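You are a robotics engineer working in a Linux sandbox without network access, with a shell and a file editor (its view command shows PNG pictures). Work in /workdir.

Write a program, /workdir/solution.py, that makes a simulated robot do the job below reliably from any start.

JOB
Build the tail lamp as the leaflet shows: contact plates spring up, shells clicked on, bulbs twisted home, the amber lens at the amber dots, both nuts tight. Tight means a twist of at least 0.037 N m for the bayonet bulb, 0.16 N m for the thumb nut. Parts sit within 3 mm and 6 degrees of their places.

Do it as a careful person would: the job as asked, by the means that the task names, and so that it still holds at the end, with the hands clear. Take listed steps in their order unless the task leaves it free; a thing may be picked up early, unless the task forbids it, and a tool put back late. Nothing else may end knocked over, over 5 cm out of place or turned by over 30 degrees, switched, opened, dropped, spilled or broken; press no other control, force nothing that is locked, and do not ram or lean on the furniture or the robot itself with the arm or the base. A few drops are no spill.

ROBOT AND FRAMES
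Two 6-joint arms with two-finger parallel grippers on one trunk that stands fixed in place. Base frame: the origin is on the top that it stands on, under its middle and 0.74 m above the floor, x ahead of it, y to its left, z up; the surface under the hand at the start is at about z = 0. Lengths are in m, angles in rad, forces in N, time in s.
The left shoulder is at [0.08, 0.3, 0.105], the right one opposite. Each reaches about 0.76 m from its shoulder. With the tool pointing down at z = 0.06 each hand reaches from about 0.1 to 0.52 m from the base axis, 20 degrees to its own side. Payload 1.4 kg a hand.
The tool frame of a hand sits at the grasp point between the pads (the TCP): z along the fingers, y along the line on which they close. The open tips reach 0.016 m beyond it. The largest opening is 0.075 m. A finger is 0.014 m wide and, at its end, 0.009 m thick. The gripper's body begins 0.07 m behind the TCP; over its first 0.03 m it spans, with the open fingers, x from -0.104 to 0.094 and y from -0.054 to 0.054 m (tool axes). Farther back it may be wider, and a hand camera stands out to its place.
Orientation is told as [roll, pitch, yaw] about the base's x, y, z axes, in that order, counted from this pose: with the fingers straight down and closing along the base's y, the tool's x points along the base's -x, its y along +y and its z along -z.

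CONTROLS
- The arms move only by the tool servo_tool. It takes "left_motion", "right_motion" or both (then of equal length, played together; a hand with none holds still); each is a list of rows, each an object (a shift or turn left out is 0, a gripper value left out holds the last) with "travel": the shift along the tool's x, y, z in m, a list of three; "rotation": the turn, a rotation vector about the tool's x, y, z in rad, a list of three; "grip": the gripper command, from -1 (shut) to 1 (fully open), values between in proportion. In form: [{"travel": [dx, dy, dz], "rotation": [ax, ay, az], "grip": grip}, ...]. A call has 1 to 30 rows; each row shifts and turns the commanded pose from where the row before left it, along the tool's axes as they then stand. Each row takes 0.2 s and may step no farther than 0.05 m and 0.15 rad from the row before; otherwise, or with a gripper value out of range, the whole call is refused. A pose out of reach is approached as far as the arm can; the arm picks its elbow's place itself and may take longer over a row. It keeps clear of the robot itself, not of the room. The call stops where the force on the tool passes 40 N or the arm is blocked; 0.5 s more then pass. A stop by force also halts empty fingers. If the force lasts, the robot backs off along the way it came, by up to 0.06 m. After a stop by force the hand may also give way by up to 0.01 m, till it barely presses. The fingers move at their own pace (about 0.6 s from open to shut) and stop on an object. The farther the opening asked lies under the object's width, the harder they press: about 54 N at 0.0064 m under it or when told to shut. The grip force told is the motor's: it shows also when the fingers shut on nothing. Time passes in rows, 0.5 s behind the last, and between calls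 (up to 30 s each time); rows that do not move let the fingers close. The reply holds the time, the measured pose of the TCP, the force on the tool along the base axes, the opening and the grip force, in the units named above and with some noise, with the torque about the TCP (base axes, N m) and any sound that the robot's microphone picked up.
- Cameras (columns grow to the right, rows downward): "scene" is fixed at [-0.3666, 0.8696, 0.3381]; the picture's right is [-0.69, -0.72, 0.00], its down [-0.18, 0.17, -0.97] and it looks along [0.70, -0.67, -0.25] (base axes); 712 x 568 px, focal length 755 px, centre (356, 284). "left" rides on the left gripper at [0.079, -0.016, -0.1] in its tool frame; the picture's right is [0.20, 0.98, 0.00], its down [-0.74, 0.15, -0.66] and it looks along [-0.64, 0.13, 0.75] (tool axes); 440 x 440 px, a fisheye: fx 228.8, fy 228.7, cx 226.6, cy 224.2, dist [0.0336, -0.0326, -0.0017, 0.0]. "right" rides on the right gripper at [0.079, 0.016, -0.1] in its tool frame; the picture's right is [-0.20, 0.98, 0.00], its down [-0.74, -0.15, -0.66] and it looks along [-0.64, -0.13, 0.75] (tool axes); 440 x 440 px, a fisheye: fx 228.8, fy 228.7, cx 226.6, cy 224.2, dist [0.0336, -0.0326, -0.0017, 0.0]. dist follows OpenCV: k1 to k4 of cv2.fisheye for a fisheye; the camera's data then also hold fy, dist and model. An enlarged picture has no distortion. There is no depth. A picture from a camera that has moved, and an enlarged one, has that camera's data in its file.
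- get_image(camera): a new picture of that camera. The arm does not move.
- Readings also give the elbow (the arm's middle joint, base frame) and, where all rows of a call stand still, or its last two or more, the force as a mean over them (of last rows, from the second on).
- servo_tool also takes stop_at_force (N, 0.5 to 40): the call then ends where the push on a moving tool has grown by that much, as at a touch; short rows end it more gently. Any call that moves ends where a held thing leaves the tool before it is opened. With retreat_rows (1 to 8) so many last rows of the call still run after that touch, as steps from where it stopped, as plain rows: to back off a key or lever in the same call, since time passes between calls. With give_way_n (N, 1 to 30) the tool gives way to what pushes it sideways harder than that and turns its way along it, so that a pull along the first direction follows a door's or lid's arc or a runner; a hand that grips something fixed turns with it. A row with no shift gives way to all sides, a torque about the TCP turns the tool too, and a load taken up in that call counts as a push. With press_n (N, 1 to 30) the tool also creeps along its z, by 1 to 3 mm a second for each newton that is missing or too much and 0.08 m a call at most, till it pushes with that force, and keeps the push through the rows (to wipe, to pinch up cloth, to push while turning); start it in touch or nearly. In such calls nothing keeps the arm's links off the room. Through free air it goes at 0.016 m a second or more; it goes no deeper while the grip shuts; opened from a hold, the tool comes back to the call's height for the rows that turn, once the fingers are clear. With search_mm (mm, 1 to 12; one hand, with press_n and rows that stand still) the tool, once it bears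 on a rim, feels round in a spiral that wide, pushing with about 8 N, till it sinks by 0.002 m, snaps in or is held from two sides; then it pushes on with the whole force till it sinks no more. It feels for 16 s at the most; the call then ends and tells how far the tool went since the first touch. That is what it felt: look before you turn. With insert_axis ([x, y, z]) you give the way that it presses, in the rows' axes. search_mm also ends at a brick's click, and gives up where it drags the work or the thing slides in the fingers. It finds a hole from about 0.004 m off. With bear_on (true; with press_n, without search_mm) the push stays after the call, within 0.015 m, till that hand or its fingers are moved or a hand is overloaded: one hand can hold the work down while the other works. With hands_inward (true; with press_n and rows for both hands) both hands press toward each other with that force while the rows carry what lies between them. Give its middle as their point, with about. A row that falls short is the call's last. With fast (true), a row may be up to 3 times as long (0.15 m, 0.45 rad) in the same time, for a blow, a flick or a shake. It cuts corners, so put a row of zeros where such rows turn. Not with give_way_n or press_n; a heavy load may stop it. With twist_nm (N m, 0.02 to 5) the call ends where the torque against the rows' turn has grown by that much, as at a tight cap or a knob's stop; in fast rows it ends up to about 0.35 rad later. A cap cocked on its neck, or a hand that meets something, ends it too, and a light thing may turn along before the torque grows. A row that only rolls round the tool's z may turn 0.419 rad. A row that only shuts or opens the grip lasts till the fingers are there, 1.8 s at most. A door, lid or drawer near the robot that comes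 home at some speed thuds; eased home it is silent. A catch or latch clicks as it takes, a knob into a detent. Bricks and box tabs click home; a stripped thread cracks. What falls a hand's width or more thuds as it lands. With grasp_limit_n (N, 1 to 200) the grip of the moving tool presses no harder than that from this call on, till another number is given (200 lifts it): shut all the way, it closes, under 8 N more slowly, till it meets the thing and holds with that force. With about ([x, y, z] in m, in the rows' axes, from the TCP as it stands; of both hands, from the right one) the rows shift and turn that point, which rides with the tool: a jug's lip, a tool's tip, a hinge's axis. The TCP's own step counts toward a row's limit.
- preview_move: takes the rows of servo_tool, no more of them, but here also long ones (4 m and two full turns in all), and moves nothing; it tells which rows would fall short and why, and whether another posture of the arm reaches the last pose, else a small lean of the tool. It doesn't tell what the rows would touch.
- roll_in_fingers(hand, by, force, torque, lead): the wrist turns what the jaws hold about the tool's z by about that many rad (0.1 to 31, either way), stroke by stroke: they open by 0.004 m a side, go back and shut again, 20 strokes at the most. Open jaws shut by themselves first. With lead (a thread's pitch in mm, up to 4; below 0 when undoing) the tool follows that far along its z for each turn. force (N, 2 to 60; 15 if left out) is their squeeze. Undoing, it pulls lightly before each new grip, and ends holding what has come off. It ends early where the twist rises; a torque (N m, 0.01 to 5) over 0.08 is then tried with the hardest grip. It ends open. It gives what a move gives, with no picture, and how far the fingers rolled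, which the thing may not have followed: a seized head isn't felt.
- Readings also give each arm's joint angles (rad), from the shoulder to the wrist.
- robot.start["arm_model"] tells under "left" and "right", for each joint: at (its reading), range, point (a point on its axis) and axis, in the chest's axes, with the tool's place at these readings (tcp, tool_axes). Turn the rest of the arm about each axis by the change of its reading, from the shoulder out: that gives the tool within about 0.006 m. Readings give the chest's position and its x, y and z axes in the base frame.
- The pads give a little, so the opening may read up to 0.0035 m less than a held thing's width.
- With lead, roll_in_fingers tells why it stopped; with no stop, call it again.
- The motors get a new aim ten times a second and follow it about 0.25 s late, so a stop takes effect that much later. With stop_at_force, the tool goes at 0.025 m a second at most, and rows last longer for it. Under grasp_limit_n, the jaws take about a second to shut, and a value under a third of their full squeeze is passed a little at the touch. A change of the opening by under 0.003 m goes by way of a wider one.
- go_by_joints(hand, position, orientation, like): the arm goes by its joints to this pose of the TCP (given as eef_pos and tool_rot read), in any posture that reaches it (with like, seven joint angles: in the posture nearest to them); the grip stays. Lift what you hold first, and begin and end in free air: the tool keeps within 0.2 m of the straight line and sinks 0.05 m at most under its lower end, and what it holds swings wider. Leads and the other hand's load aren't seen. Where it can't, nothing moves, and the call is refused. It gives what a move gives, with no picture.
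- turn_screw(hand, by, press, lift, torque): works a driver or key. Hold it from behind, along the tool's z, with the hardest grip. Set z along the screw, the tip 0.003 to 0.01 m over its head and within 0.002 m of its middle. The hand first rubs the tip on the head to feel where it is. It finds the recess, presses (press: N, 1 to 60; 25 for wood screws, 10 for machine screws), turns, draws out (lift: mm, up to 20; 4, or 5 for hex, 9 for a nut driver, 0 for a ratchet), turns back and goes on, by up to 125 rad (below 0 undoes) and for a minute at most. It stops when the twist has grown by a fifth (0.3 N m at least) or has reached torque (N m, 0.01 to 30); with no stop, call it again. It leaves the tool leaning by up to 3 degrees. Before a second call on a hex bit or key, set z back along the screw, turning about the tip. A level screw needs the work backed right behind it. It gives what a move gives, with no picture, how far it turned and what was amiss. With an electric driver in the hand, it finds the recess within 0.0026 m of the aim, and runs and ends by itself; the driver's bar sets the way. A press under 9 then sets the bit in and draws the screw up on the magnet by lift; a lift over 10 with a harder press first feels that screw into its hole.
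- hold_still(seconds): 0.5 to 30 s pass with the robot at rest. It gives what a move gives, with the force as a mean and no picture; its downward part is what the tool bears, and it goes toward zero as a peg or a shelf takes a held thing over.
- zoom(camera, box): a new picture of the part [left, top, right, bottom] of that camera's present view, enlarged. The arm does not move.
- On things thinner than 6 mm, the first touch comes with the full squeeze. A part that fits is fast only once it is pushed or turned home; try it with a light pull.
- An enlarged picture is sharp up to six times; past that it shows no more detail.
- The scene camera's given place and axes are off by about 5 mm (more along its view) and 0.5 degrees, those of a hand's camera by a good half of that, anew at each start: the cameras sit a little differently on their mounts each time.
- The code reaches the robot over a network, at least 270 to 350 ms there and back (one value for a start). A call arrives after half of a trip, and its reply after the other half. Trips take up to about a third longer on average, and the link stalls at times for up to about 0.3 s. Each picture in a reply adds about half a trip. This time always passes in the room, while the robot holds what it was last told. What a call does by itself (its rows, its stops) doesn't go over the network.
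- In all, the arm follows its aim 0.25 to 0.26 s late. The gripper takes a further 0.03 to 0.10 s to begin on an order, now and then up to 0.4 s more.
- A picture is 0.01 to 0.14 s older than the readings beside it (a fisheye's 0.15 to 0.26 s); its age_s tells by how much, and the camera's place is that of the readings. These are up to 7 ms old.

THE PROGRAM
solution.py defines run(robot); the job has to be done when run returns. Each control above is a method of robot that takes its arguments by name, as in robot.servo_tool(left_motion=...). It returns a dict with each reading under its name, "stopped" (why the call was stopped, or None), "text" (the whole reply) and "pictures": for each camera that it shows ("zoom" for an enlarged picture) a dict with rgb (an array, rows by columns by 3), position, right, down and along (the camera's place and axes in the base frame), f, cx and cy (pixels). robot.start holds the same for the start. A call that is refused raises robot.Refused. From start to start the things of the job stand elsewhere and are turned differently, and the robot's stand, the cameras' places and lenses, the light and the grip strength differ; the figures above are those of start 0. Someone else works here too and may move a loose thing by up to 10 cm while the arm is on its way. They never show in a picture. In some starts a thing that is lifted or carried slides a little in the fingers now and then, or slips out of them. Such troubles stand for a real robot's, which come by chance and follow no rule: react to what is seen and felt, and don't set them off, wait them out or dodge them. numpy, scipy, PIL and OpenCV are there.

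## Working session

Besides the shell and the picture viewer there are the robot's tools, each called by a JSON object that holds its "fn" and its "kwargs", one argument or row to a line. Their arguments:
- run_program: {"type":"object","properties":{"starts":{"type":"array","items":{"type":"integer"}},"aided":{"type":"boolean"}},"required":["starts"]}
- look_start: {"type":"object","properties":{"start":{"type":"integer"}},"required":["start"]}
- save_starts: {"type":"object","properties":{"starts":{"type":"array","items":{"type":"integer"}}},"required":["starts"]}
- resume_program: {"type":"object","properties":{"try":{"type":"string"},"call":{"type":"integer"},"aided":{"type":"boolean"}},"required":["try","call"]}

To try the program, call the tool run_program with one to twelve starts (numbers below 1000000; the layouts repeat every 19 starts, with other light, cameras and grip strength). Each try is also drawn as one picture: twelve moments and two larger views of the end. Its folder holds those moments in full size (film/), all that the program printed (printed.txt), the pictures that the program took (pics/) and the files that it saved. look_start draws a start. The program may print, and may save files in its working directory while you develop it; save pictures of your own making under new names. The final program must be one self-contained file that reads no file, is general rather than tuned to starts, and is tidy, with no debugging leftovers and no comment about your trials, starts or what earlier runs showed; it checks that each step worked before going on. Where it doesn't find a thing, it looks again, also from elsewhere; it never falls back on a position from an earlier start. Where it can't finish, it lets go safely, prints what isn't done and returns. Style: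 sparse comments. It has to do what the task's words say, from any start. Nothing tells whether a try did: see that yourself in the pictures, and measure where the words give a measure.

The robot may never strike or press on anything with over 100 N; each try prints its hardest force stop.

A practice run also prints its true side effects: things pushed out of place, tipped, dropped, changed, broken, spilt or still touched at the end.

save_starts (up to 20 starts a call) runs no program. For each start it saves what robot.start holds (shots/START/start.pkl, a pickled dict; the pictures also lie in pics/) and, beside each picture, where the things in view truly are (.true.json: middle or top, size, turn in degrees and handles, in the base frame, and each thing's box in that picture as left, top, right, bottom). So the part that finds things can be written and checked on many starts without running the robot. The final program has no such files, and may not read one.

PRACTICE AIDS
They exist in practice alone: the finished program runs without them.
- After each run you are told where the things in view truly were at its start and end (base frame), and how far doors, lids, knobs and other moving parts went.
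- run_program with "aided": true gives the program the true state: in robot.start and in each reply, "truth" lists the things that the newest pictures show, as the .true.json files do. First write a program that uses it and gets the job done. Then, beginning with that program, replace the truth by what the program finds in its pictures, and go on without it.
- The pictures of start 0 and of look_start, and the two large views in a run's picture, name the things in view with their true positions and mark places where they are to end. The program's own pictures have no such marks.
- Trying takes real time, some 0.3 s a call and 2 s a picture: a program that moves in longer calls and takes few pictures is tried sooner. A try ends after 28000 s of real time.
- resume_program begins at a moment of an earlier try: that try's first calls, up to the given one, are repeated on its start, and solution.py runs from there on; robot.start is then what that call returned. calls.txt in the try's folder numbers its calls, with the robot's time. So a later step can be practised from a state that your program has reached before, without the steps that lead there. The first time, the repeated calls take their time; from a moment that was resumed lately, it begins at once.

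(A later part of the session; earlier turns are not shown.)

View /tmp/sc0.png

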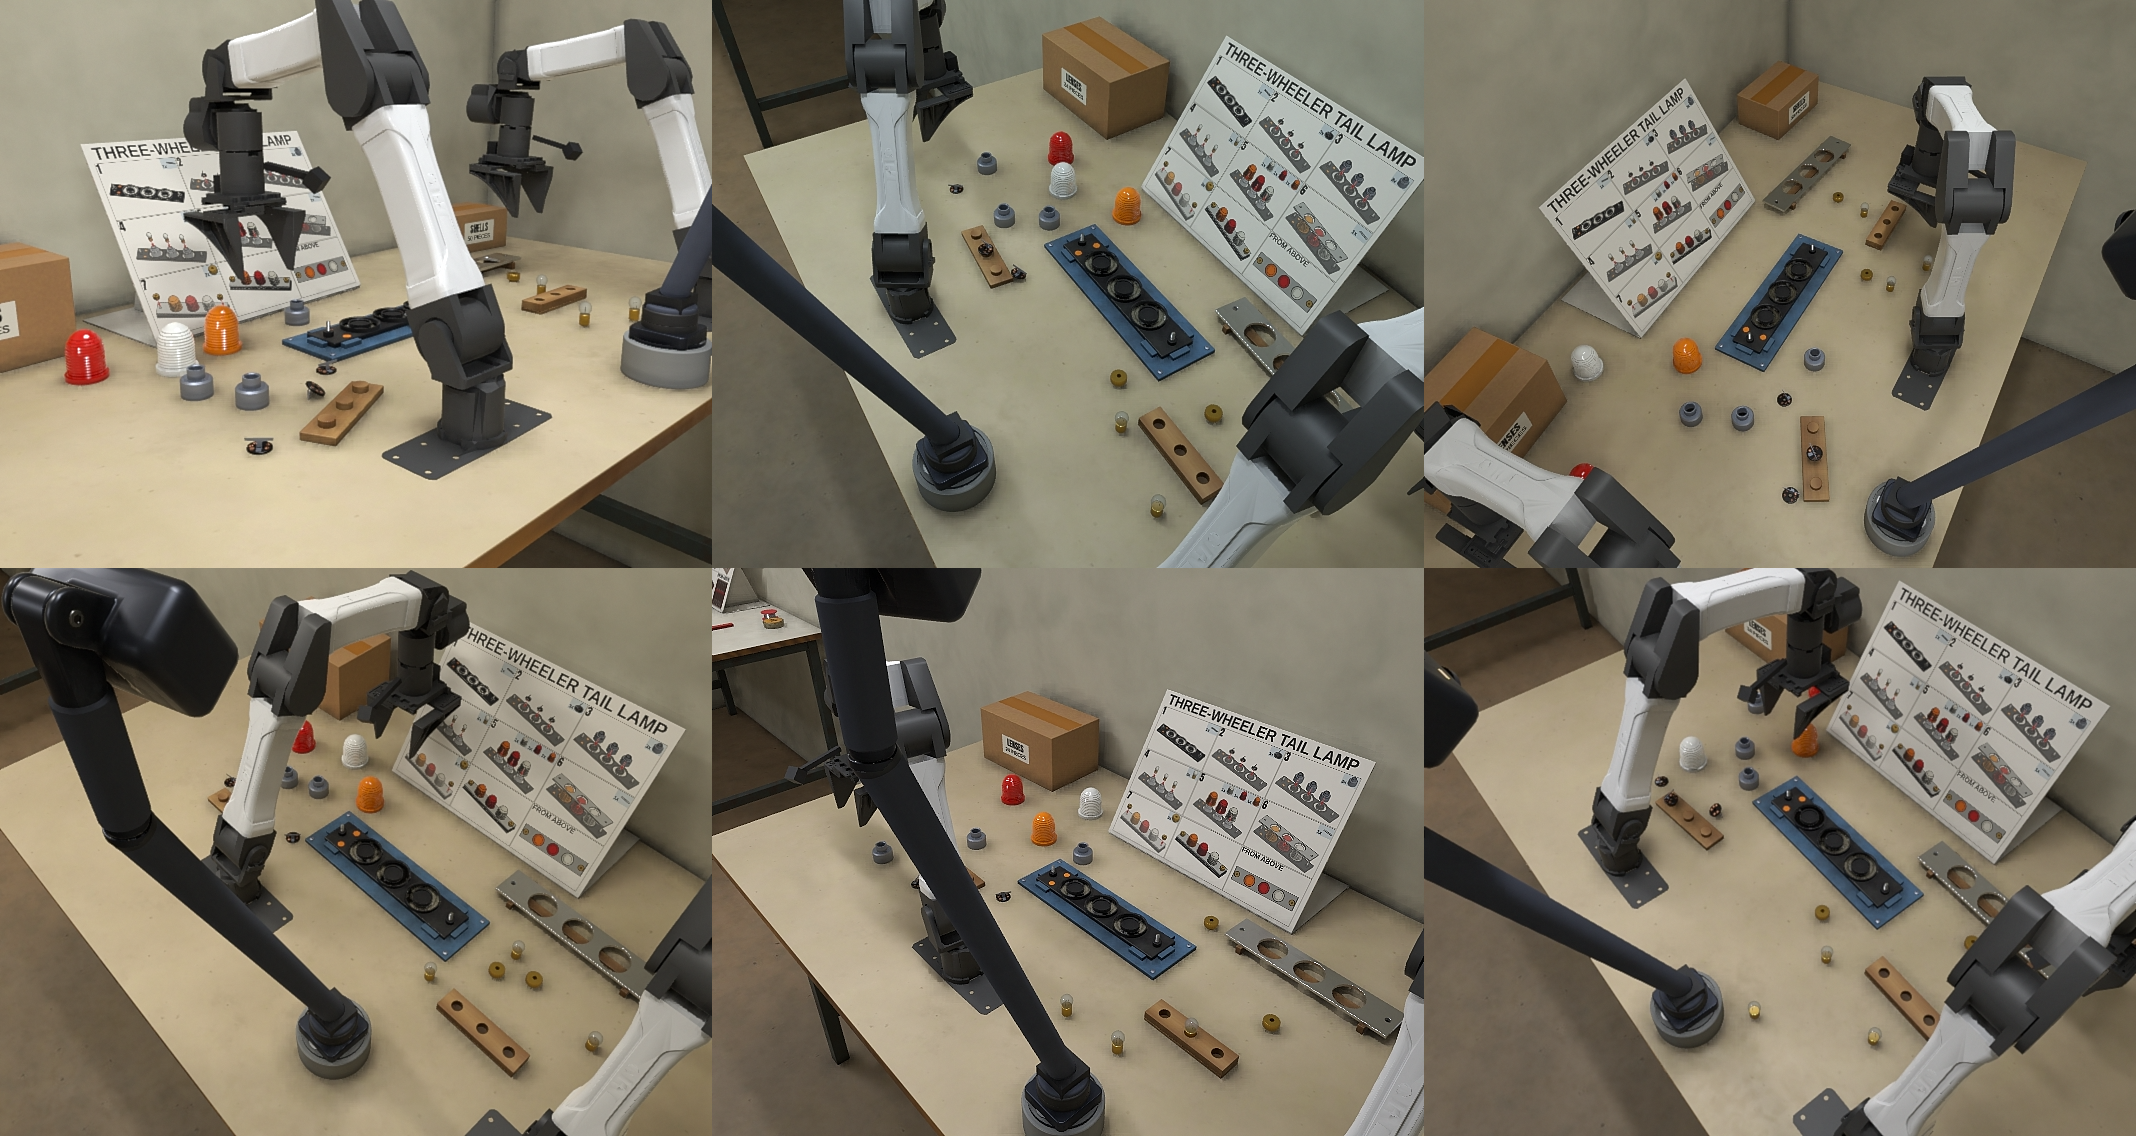

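View /tmp/hc0.png

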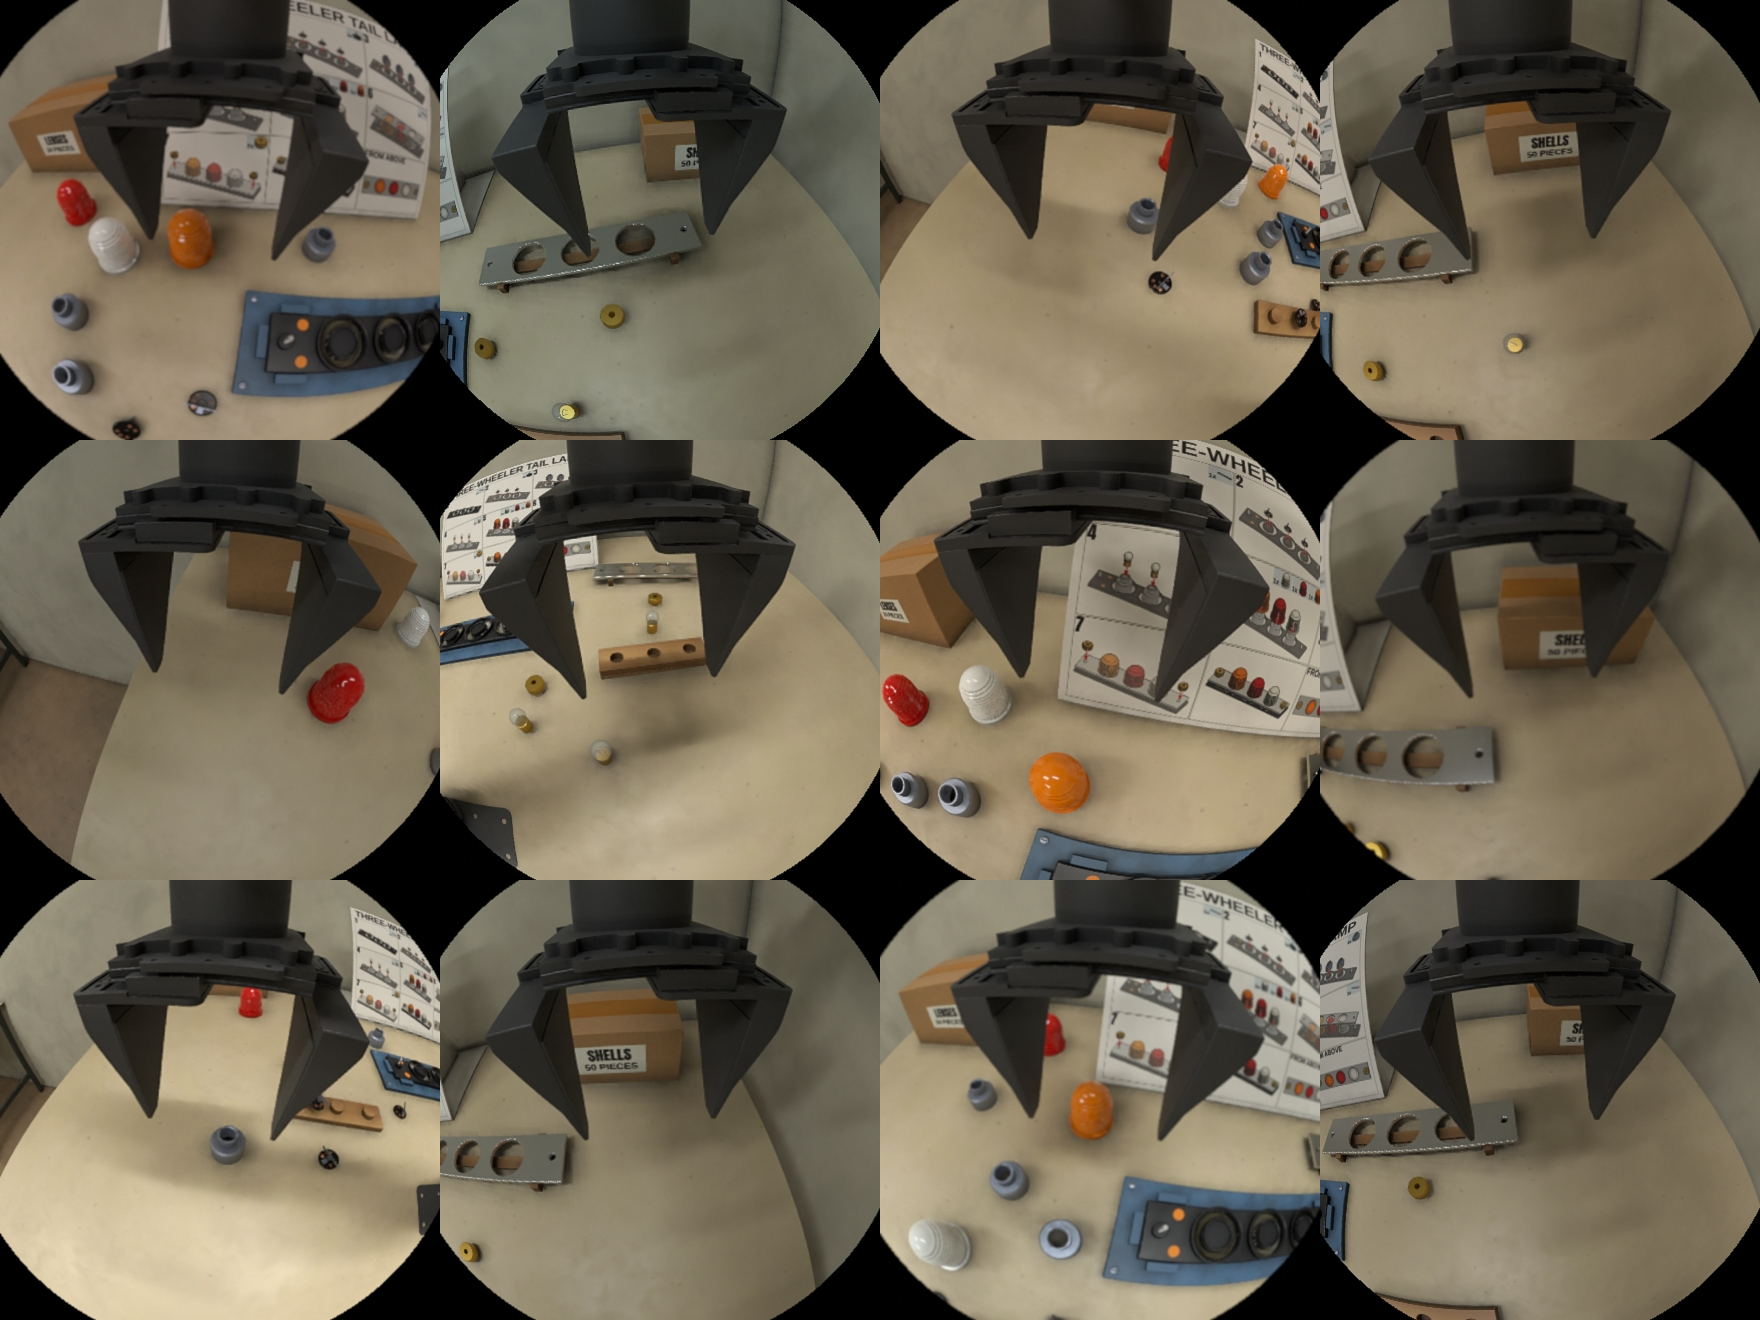

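```bash
cd /workdir; cat > tab.py <<'E'
import json,pickle,sys
for i in range(19):
    s=pickle.load(open(f'shots/{i}/start.pkl','rb'))
    T={}
    for c in ['scene','left','right']:
        for t in json.load(open(f'shots/{i}/pics/000_{c}.true.json'))['things']:
            T[(t['name'],tuple(t['centre']))]=t
    print('==',i,'L',s['left_eef_pos'],'R',s['right_eef_pos'],'cam',s['pictures']['scene']['position'],s['pictures']['scene']['f'])
    by={}
    for (n,c),t in T.items(): by.setdefault(n,[]).append(t)
    for n in sorted(by):
        print('   ',n.ljust(18),' | '.join('%d,%d,%d y%d%s'%(t['centre'][0]*1000,t['centre'][1]*1000,t['centre'][2]*1000,t['yaw'],' T%d'%t['tilt'] if t['tilt'] else '') for t in by[n]))
E
python3 tab.py
```

```text
== 0 L [0.3995, 0.2969, 0.1219] R [0.3992, -0.2967, 0.1303] cam [-0.3666  0.8696  0.3381] 754.8
    amber lens         454,332,31 y-6
    bayonet bulb       167,-104,19 y-55 | 128,-180,19 y-162 | 302,-200,19 y-12
    bezel              477,-223,17 y-88
    bezel rest         477,-223,7 y-88
    bulb contact plate 184,472,7 y-44 | 248,349,5 y-129 T146 | 294,288,7 y-5
    red lens           483,508,31 y-117
    socket shell       278,412,17 y23 | 343,442,17 y-81 | 476,184,17 y81
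    thumb nut          365,-101,8 y166 | 394,-252,8 y85
    white lens         429,416,31 y76
== 1 L [0.2058, 0.619, 0.1163] R [0.3991, -0.2972, 0.1309] cam [-0.1084 -0.4438  0.8025] 687.1
    amber lens         476,310,31 y43
    bayonet bulb       218,-52,19 y-73 | 189,-172,19 y-13 | 354,-265,19 y51
    bezel              476,-98,17 y-93
    bezel rest         476,-98,7 y-93
    bulb contact plate 246,535,7 y53 | 212,342,25 y-166 | 240,274,11 y29 T23
    red lens           463,518,31 y96
    socket shell       324,563,17 y69 | 282,409,17 y44 | 347,363,17 y100
    thumb nut          259,15,8 y-108 | 337,-100,8 y79
    white lens         416,430,31 y93
== 2 L [0.3996, 0.297, 0.1098] R [0.1572, -0.5367, 0.1306] cam [-0.0173  0.3964  0.99  ] 657.3
    amber lens         440,-90,31 y47
    bayonet bulb       186,-418,19 y14 | 143,-504,19 y-91 | 315,-584,19 y60
    bezel              479,-640,17 y-96
    bulb block         260,-575,9 y-90
    bulb contact plate 161,40,7 y96 | 157,-33,25 y-130 | 250,-104,7 y55
    red lens           444,180,31 y-174
    socket shell       292,-35,17 y1 | 372,0,17 y-95 | 240,-197,17 y46
    thumb nut          239,-425,8 y-136 | 386,-603,8 y-16
    white lens         586,8,31 y-113
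== 3 L [0.3998, 0.2968, 0.1314] R [0.3995, -0.2971, 0.1306] cam [-0.2513 -0.3101  0.8564] 658.3
    amber lens         357,307,31 y-72
    bayonet bulb       171,-16,19 y-160 | 294,-79,19 y-100 | 256,-239,19 y-145
    bezel              390,-119,17 y-90
    bulb contact plate 200,523,7 y-173 | 217,458,7 y63 | 198,335,7 y51
    red lens           370,517,31 y145
    socket shell       256,533,17 y166 | 281,452,17 y13 | 307,393,17 y91
    taped shell carton 555,-370,43 y-95
    thumb nut          250,-77,8 y-94 | 278,-124,8 y49
    white lens         416,413,31 y-25
== 4 L [0.087, 0.6419, 0.1297] R [0.3988, -0.2969, 0.1309] cam [-0.3281 -0.3745  0.7341] 674.9
    amber lens         389,494,31 y57
    bayonet bulb       117,124,19 y-7 | 210,-25,24 y90 | 124,29,19 y172
    bezel              434,-70,17 y-92
    bulb contact plate 194,548,21 y135 T22 | 123,532,7 y-55 | 214,399,7 y65
    plate board        193,519,9 y-91
    red lens           441,659,31 y-91
    socket shell       118,648,17 y129 | 278,568,17 y-152 | 398,391,17 y2
    thumb nut          423,105,8 y151 | 314,-86,8 y43
    white lens         526,503,31 y-170
== 5 L [0.3992, 0.296, 0.1301] R [0.3995, -0.2964, 0.1306] cam [-0.1124 -0.349   0.8765] 643.3
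    amber lens         473,315,31 y140
    bayonet bulb       74,-58,19 y-13 | 211,-55,19 y-6 | 182,-191,19 y66
    bezel              476,-149,17 y-91
    bezel rest         476,-149,7 y-91
    bulb contact plate 191,348,25 y-69 | 207,410,7 y-20 | 246,286,5 y160 T146
    red lens           598,416,31 y-177
    socket shell       468,465,17 y135 | 374,376,17 y94 | 334,309,17 y37
    thumb nut          257,9,8 y-126 | 404,-174,8 y-163
    white lens         281,415,31 y-10
== 6 L [0.0867, 0.6418, 0.1303] R [0.3993, -0.297, 0.1308] cam [-0.1431 -0.3596  0.9766] 780.3
    amber lens         424,316,31 y-81
    bayonet bulb       250,76,19 y139 | 144,-33,19 y159 | 99,48,19 y17
    bezel              410,-123,17 y-77
    bezel rest         410,-123,7 y-77
    bulb contact plate 122,550,7 y-87 | 123,464,7 y7 | 144,397,7 y163
    red lens           334,694,31 y61
    socket shell       310,617,17 y-95 | 338,533,17 y96 | 343,427,17 y-136
    thumb nut          284,-13,8 y-36 | 278,-107,8 y84
    white lens         421,489,31 y13
== 7 L [0.3987, 0.2968, 0.1189] R [0.1573, -0.5368, 0.1307] cam [-0.141   0.3949  0.9268] 666.5
    amber lens         424,-147,31 y82
    bayonet bulb       332,-492,19 y-159 | 154,-450,19 y-70 | 116,-590,19 y114
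    bezel              420,-577,17 y-96
    bulb block         210,-525,9 y-90
    bulb contact plate 154,78,7 y48 | 121,12,7 y180 | 244,-102,7 y58
    red lens           394,161,31 y-75
    socket shell       283,168,17 y138 | 385,35,17 y-154 | 364,-34,17 y75
    thumb nut          203,-401,8 y132 | 340,-588,8 y30
    white lens         533,24,31 y95
== 8 L [0.3999, 0.2965, 0.1365] R [0.3995, -0.2966, 0.1307] cam [-0.0532 -0.0445  1.0844] 624.4
    amber lens         437,219,31 y136
    bayonet bulb       223,-144,19 y-94 | 339,-217,19 y16 | 222,-447,19 y-34
    bezel              486,-251,17 y-88
    bezel rest         486,-251,7 y-88
    bulb contact plate 253,395,8 y66 T133 | 193,299,7 y-34 | 280,182,7 y26
    red lens           465,417,31 y-100
    socket shell       353,353,17 y82 | 216,147,17 y60 | 340,252,17 y49
    thumb nut          383,-331,8 y-19 | 378,-265,8 y-159
    white lens         440,339,31 y105
== 9 L [0.399, 0.2964, 0.1306] R [0.3996, -0.2966, 0.1308] cam [-0.2961 -0.2679  1.4755] 780.3
    amber lens         392,191,31 y-174
    bayonet bulb       144,-401,19 y-25 | 330,-401,19 y166
    bezel              465,-411,17 y-75
    bezel rest         465,-411,7 y-75
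    bulb block         260,-375,9 y-90
    bulb contact plate 129,181,12 y23 T28 | 210,212,7 y45 | 159,18,12 y70 T29
    red lens           476,328,31 y-81
    socket shell       221,380,17 y165 | 273,196,17 y-151 | 237,83,17 y104
    thumb nut          263,-256,8 y92 | 354,-496,8 y30
    white lens         394,282,31 y122
== 10 L [0.1886, 0.5239, 0.13] R [0.3989, -0.2971, 0.1305] cam [ 0.0102 -0.162   1.104 ] 625.5
    amber lens         473,270,31 y59
    bayonet bulb       190,20,19 y-152 | 189,-129,19 y-172 | 303,-275,19 y-149
    bezel              434,-237,17 y-100
    bezel rest         434,-237,7 y-100
    bulb contact plate 218,486,7 y-141 | 193,389,12 y158 T25 | 133,267,17 y-66
    red lens           474,567,31 y97
    socket shell       243,382,17 y-98 | 332,463,17 y31 | 363,335,17 y-72
    thumb nut          235,-64,8 y-119 | 312,-183,8 y19
    white lens         575,405,31 y-66
== 11 L [0.399, 0.2966, 0.1303] R [0.1574, -0.5372, 0.1307] cam [-0.4183 -0.8016  1.2935] 780.3
    amber lens         472,-43,31 y-132
    bayonet bulb       341,-588,19 y-42 | 99,-496,19 y55 | 275,-725,19 y-28
    bezel              468,-595,17 y-94
    bulb block         260,-575,9 y-90
    bulb contact plate 139,-55,17 y-172 | 201,15,7 y36 | 211,-96,7 y-55
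    red lens           469,195,31 y-5
    socket shell       303,12,17 y64 | 385,-6,17 y-62 | 252,-202,17 y130
    thumb nut          361,-534,8 y152 | 398,-683,8 y87
    white lens         483,97,31 y-122
== 12 L [0.3998, 0.2967, 0.1301] R [0.3993, -0.2966, 0.1311] cam [-0.5142  0.5871  0.9483] 780.3
    amber lens         478,-62,31 y63
    bayonet bulb       224,-294,19 y-67 | 236,-445,24 y94 | 76,-471,19 y151
    bezel              493,-535,17 y-90
    bulb contact plate 310,156,7 y-74 | 204,115,7 y-71 | 247,-59,7 y132
    red lens           491,249,31 y111
    socket shell       372,262,17 y43 | 372,146,17 y67 | 378,35,17 y118
    tail lamp back     360,-200,22 y-90
    thumb nut          404,-409,8 y-3 | 313,-481,8 y-180
    white lens         459,30,31 y-15
== 13 L [0.3999, 0.2966, 0.1148] R [0.3995, -0.2961, 0.1308] cam [-0.1439 -0.2175  1.1601] 638.5
    amber lens         458,-97,31 y-1
    bayonet bulb       277,-527,19 y169 | 172,-442,24 y114 | 211,-663,19 y-58
    bezel              431,-652,17 y-89
    bulb contact plate 167,46,7 y2 | 186,3,7 y-86 | 195,-76,7 y170
    red lens           446,80,31 y173
    socket shell       408,-18,17 y12 | 215,-176,17 y66 | 215,-281,17 y0
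    tail lamp back     360,-300,22 y-90
    thumb nut          330,-512,8 y-160 | 283,-631,8 y-77
    white lens         550,7,31 y58
== 14 L [0.3997, 0.2962, 0.1217] R [0.3995, -0.2975, 0.1307] cam [-0.1476  0.4339  0.9116] 659.1
    amber lens         479,7,31 y-18
    bayonet bulb       217,-358,19 y172 | 292,-628,19 y105
    bezel              449,-548,17 y-92
    bulb contact plate 150,106,7 y177 | 248,78,7 y-115 | 224,-68,7 y79
    red lens           474,198,31 y90
    socket shell       274,205,17 y83 | 376,102,17 y-19 | 405,21,17 y90
    tail lamp back     360,-200,22 y-90
    taped lens carton  645,300,65 y-87
    thumb nut          481,-275,8 y-117 | 368,-501,8 y-169
    white lens         455,121,31 y-98
== 15 L [0.1994, 0.5187, 0.1189] R [0.3991, -0.2973, 0.1305] cam [-0.362   0.932   0.4343] 777.2
    amber lens         482,285,31 y103
    bayonet bulb       158,-168,19 y161 | 259,-129,19 y-96 | 266,-231,19 y-123
    bezel              429,-258,17 y-93
    bezel rest         429,-258,7 y-93
    bulb contact plate 161,442,7 y119 | 194,331,25 y-166 | 167,244,7 y-20
    red lens           371,597,31 y-73
    socket shell       285,516,17 y144 | 441,363,17 y-129 | 348,314,17 y-5
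    thumb nut          179,-51,8 y82 | 243,-309,8 y-125
    white lens         439,441,31 y36
== 16 L [0.1572, 0.5367, 0.1301] R [0.3988, -0.2972, 0.1307] cam [-0.2217 -0.4212  0.8492] 616.2
    amber lens         467,261,31 y-123
    bayonet bulb       232,57,19 y79 | 195,-38,19 y-159 | 135,-48,19 y-30
    bezel              485,-95,17 y-90
    bulb contact plate 107,520,7 y-84 | 151,423,22 y-13 T30 | 160,367,7 y-149
    plate board        119,445,9 y-52
    red lens           484,600,31 y-145
    socket shell       329,620,17 y49 | 302,492,17 y153 | 229,415,17 y152
    thumb nut          337,-6,8 y-140 | 377,-126,8 y-51
    white lens         473,470,31 y122
== 17 L [0.1569, 0.5365, 0.1294] R [0.3989, -0.2967, 0.1308] cam [-0.0867 -0.3279  0.9827] 681.1
    amber lens         404,351,31 y-149
    bayonet bulb       248,-42,9 y-44 T85 | 67,54,19 y155 | 212,-234,19 y-165
    bezel              418,-94,17 y-93
    bulb contact plate 156,516,7 y-115 | 150,454,7 y-29 | 172,321,7 y140
    plate board        210,440,9 y-90
    red lens           463,621,31 y-110
    socket shell       386,548,17 y74 | 300,485,17 y17 | 441,224,17 y-161
    thumb nut          333,-60,8 y170 | 317,-192,8 y172
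    white lens         410,456,31 y75
== 18 L [0.399, 0.2973, 0.119] R [0.175, -0.5304, 0.131] cam [-0.0687  0.2617  0.9841] 614.0
    amber lens         464,25,31 y69
    bayonet bulb       174,-341,19 y-46 | 215,-328,19 y97 | 126,-538,19 y84
    bezel              485,-495,17 y-90
    bulb block         260,-475,9 y-90
    bulb contact plate 314,176,7 y18 | 186,119,7 y-69 | 258,-98,13 y-170 T88
    red lens           488,193,31 y175
    socket shell       377,215,17 y96 | 333,95,17 y78 | 466,-63,17 y99
    thumb nut          354,-472,8 y17 | 407,-485,8 y20
    white lens         423,108,31 y75
```

View /tmp/sc6.png

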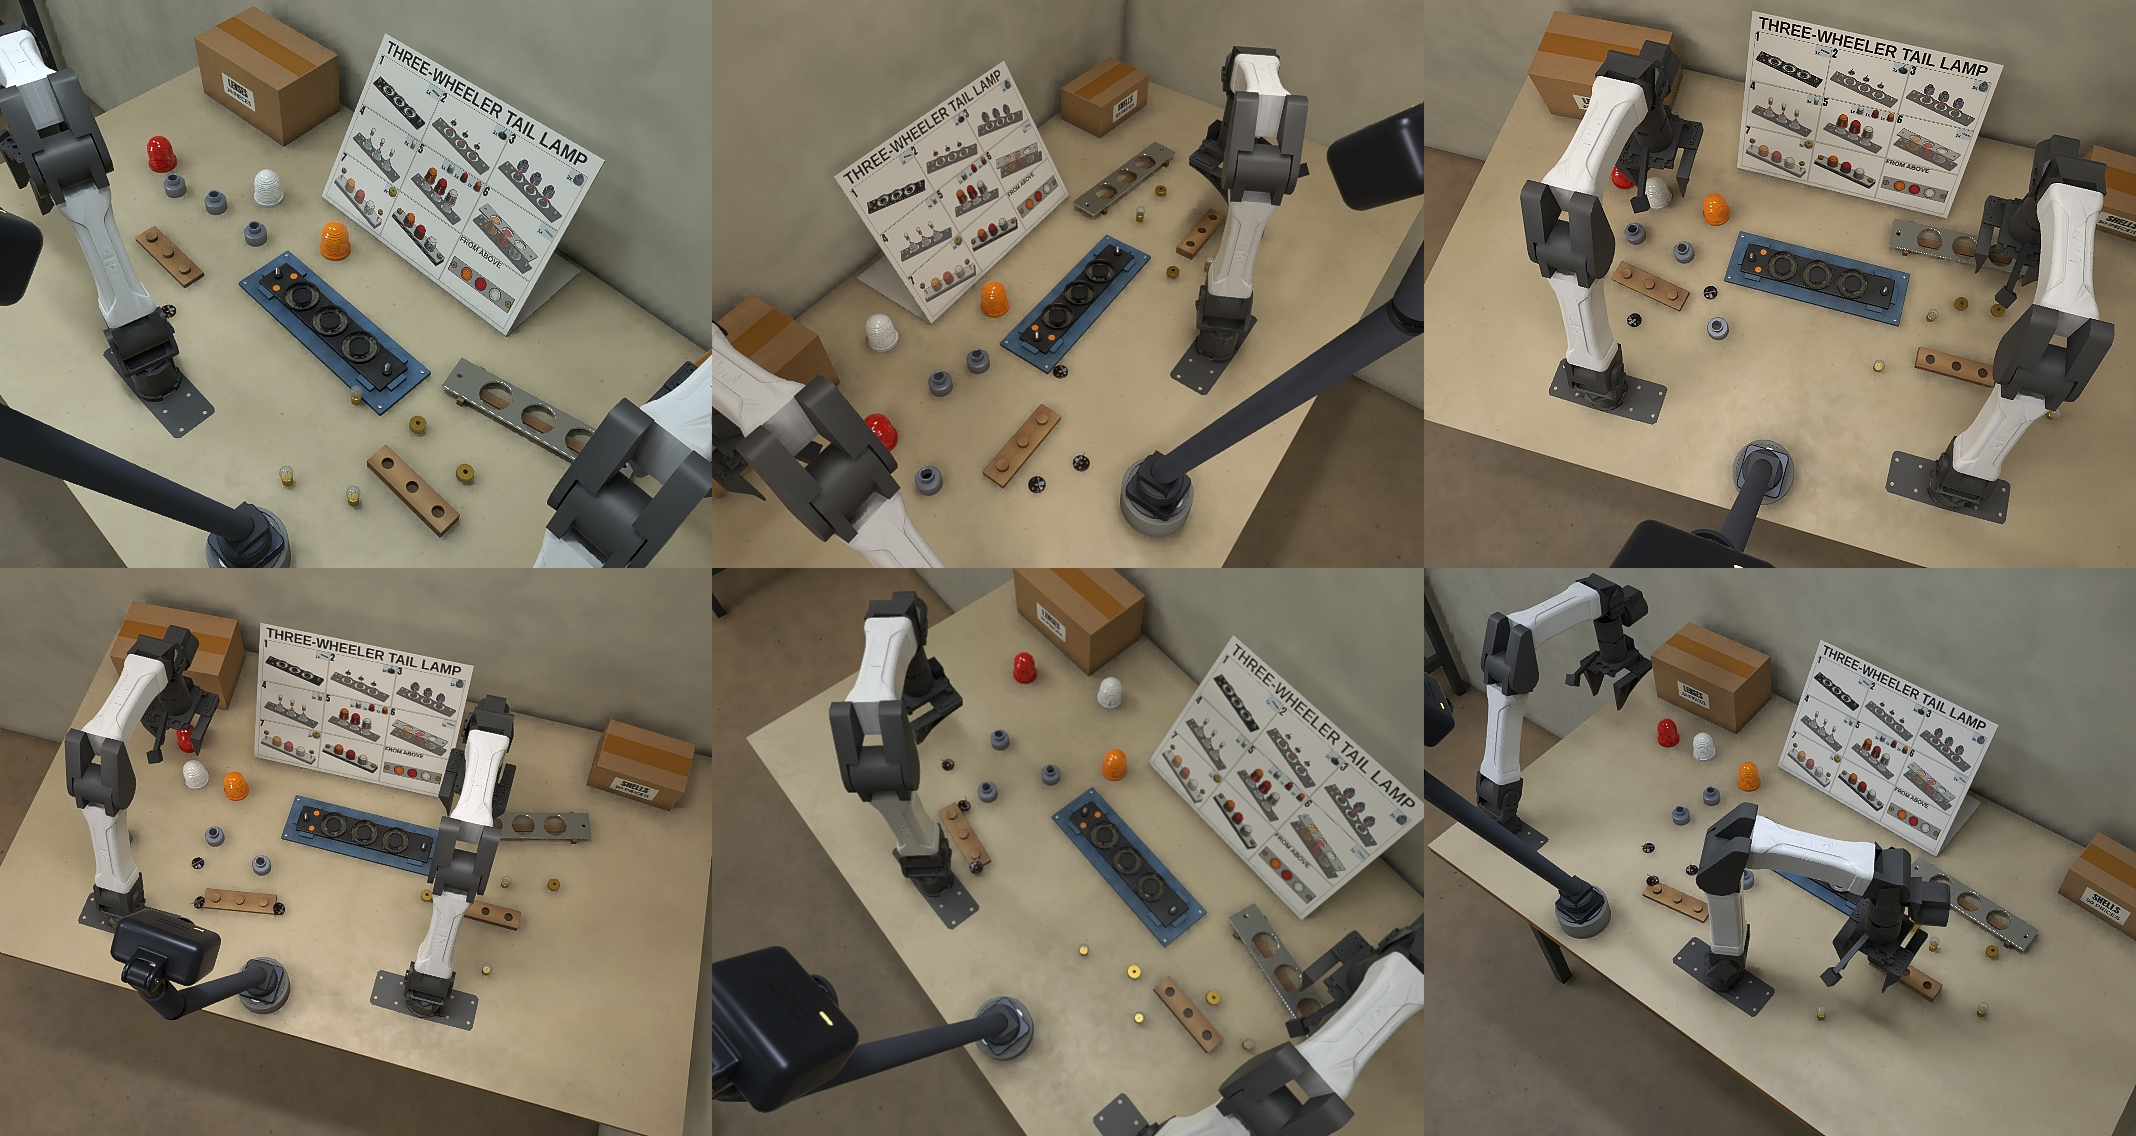

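```bash
cd /workdir; cat > solution.py <<'E'
import numpy as np, pickle
from PIL import Image
def run(robot):
    def z(cam,box,name):
        r=robot.zoom(camera=cam,box=box)
        p=r['pictures']['zoom']
        print(name,{k:(v if k!='rgb' else v.shape) for k,v in p.items()})
        print(r['text'])
        Image.fromarray(p['rgb']).save(name+'.png')
    z('scene',[395,110,685,370],'leaf')
    z('scene',[425,130,555,240],'leaf1')
    z('scene',[520,140,670,260],'leaf2')
    z('scene',[400,195,540,320],'leaf3')
    z('scene',[500,230,650,365],'leaf4')
    z('scene',[300,280,490,415],'base')
    z('left',[200,140,260,200],'shell')
    z('left',[90,130,140,180],'plate')
E
```

```text
(no output)
```

{"fn": "run_program", "kwargs": {
  "starts": [4]
}}

```text
start 4: the program ran to its end; ended at 7 s after 8 calls; force stops 0; side effects: none; picture: runs/002_start4/film.png
truly, at the start (base frame, m): bulb contact plate middle [0.194, 0.548, 0.021], turned 135.0 degrees; bulb contact plate middle [0.123, 0.532, 0.007], turned -55.0 degrees; bulb contact plate middle [0.214, 0.399, 0.007], turned 65.0 degrees; amber lens middle [0.389, 0.494, 0.031], turned 57.0 degrees; red lens middle [0.441, 0.659, 0.031], turned -91.0 degrees; white lens middle [0.526, 0.503, 0.031], turned -170.0 degrees; bezel middle [0.434, -0.07, 0.017], turned -92.0 degrees; socket shell middle [0.118, 0.648, 0.017], turned 129.0 degrees; bayonet bulb middle [0.117, 0.124, 0.019], turned -7.0 degrees; socket shell middle [0.278, 0.568, 0.017], turned -152.0 degrees; bayonet bulb middle [0.21, -0.025, 0.024], turned 90.0 degrees; socket shell middle [0.398, 0.391, 0.017], turned 2.0 degrees; bayonet bulb middle [0.124, 0.029, 0.019], turned 172.0 degrees; thumb nut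 middle [0.423, 0.105, 0.008], turned 151.0 degrees; thumb nut middle [0.314, -0.086, 0.008], turned 43.0 degrees; plate board middle [0.193, 0.519, 0.009], turned -91.0 degrees
truly, at the end (base frame, m): bulb contact plate middle [0.194, 0.548, 0.021], turned 135.0 degrees; bulb contact plate middle [0.123, 0.532, 0.007], turned -55.0 degrees; bulb contact plate middle [0.214, 0.399, 0.007], turned 65.0 degrees; amber lens middle [0.389, 0.494, 0.031], turned 57.0 degrees; red lens middle [0.441, 0.659, 0.031], turned -91.0 degrees; white lens middle [0.526, 0.503, 0.031], turned -170.0 degrees; bezel middle [0.434, -0.07, 0.017], turned -92.0 degrees; socket shell middle [0.118, 0.648, 0.017], turned 129.0 degrees; bayonet bulb middle [0.117, 0.124, 0.019], turned -7.0 degrees; socket shell middle [0.278, 0.568, 0.017], turned -152.0 degrees; bayonet bulb middle [0.21, -0.025, 0.024], turned 90.0 degrees; socket shell middle [0.398, 0.391, 0.017], turned 2.0 degrees; bayonet bulb middle [0.124, 0.029, 0.019], turned 172.0 degrees; thumb nut middle [0.423, 0.105, 0.008], turned 151.0 degrees; thumb nut middle [0.314, -0.086, 0.008], turned 43.0 degrees; plate board middle [0.193, 0.519, 0.009], turned -91.0 degrees
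leaf {'position': array([-0.3281, -0.3745,  0.7341]), 'right': array([ 0.7416, -0.6708,  0.    ]), 'down': array([-0.3902, -0.4314, -0.8134]), 'along': array([ 0.5456,  0.6033, -0.5817]), 'f': 1474.3, 'cx': -46.0, 'cy': 380.1, 'age_s': 0.107, 'rgb': (568, 712, 3)}
2.18 times; it has an f, cx and cy of its own
leaf1 {'position': array([-0.3281, -0.3745,  0.7341]), 'right': array([ 0.7416, -0.6708,  0.    ]), 'down': array([-0.3902, -0.4314, -0.8134]), 'along': array([ 0.5456,  0.6033, -0.5817]), 'f': 3484.7, 'cx': -335.9, 'cy': 795.2, 'age_s': 0.094, 'rgb': (568, 712, 3)}
5.16 times; it has an f, cx and cy of its own
leaf2 {'position': array([-0.3281, -0.3745,  0.7341]), 'right': array([ 0.7416, -0.6708,  0.    ]), 'down': array([-0.3902, -0.4314, -0.8134]), 'along': array([ 0.5456,  0.6033, -0.5817]), 'f': 3194.3, 'cx': -775.3, 'cy': 681.6, 'age_s': 0.085, 'rgb': (568, 712, 3)}
4.73 times; it has an f, cx and cy of its own
leaf3 {'position': array([-0.3281, -0.3745,  0.7341]), 'right': array([ 0.7416, -0.6708,  0.    ]), 'down': array([-0.3902, -0.4314, -0.8134]), 'along': array([ 0.5456,  0.6033, -0.5817]), 'f': 3066.5, 'cx': -162.0, 'cy': 404.4, 'age_s': 0.108, 'rgb': (568, 712, 3)}
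4.54 times; it has an f, cx and cy of its own
leaf4 {'position': array([-0.3281, -0.3745,  0.7341]), 'right': array([ 0.7416, -0.6708,  0.    ]), 'down': array([-0.3902, -0.4314, -0.8134]), 'along': array([ 0.5456,  0.6033, -0.5817]), 'f': 2839.4, 'cx': -565.4, 'cy': 227.2, 'age_s': 0.092, 'rgb': (568, 712, 3)}
4.21 times; it has an f, cx and cy of its own
base {'position': array([-0.3281, -0.3745,  0.7341]), 'right': array([ 0.7416, -0.6708,  0.    ]), 'down': array([-0.3902, -0.4314, -0.8134]), 'along': array([ 0.5456,  0.6033, -0.5817]), 'f': 2528.9, 'cx': 209.9, 'cy': 46.0, 'age_s': 0.099, 'rgb': (568, 712, 3)}
3.75 times; it has an f, cx and cy of its own
shell {'position': array([0.0078, 0.6236, 0.2292]), 'right': array([-0.2123,  0.9772,  0.0064]), 'down': array([0.7376, 0.156 , 0.657 ]), 'along': array([ 0.641 ,  0.1442, -0.7539]), 'f': 1568.8, 'cx': 195.0, 'cy': 606.2, 'age_s': 0.202, 'rgb': (440, 440, 3)}
6.86 times; it has an f, cx and cy of its own
plate {'position': array([0.0078, 0.6236, 0.2292]), 'right': array([-0.2123,  0.9772,  0.0064]), 'down': array([0.7376, 0.156 , 0.657 ]), 'along': array([ 0.641 ,  0.1442, -0.7539]), 'f': 1375.1, 'cx': 990.8, 'cy': 702.5, 'age_s': 0.19, 'rgb': (440, 440, 3)}
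6.01 times; it has an f, cx and cy of its own
```

```bash
cd /workdir; ls -R runs/002_start4 | head -60; cat runs/002_start4/calls.txt; cat > mont.py <<'E'
import sys
from PIL import Image, ImageDraw
def mont(files,out,cols,size=None):
    ims=[Image.open(f).convert('RGB') for f in files]
    if size: ims=[i.resize((size,int(size*i.height/i.width)),Image.LANCZOS) for i in ims]
    w=max(i.width for i in ims);h=max(i.height for i in ims)
    W=Image.new('RGB',(w*cols,h*((len(ims)+cols-1)//cols)))
    for j,im in enumerate(ims):
        ImageDraw.Draw(im).text((3,3),files[j].split('/')[-1],fill=(255,255,0))
        W.paste(im,((j%cols)*w,(j//cols)*h))
    W.save(out)
if __name__=='__main__':
    mont(sys.argv[4:],sys.argv[1],int(sys.argv[2]),int(sys.argv[3]) or None)
E
cd runs/002_start4; python3 ../../mont.py /tmp/a.png 3 0 leaf.png leaf1.png leaf2.png leaf3.png leaf4.png base.png
```

```text
runs/002_start4:
base.png
calls.txt
film
film.png
leaf.png
leaf1.png
leaf2.png
leaf3.png
leaf4.png
pics
plate.png
printed.txt
shell.png
solution.py

runs/002_start4/film:
00_0s.png
01_0s.png
02_0s.png
03_6s.png
04_6s.png
05_6s.png
06_6s.png
07_6s.png
08_6s.png
09_7s.png
10_7s.png
11_7s.png

runs/002_start4/pics:
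000_left.json
000_left.png
000_right.json
000_right.png
000_scene.json
000_scene.png
001_zoom.json
001_zoom.png
002_zoom.json
002_zoom.png
003_zoom.json
003_zoom.png
004_zoom.json
004_zoom.png
005_zoom.json
005_zoom.png
006_zoom.json
006_zoom.png
007_zoom.json
007_zoom.png
009_zoom.json
009_zoom.png
1 0.2 s zoom
2 1.1 s zoom
3 2.0 s zoom
4 3.0 s zoom
5 3.9 s zoom
6 4.8 s zoom
7 5.7 s zoom
8 6.4 s zoom
```

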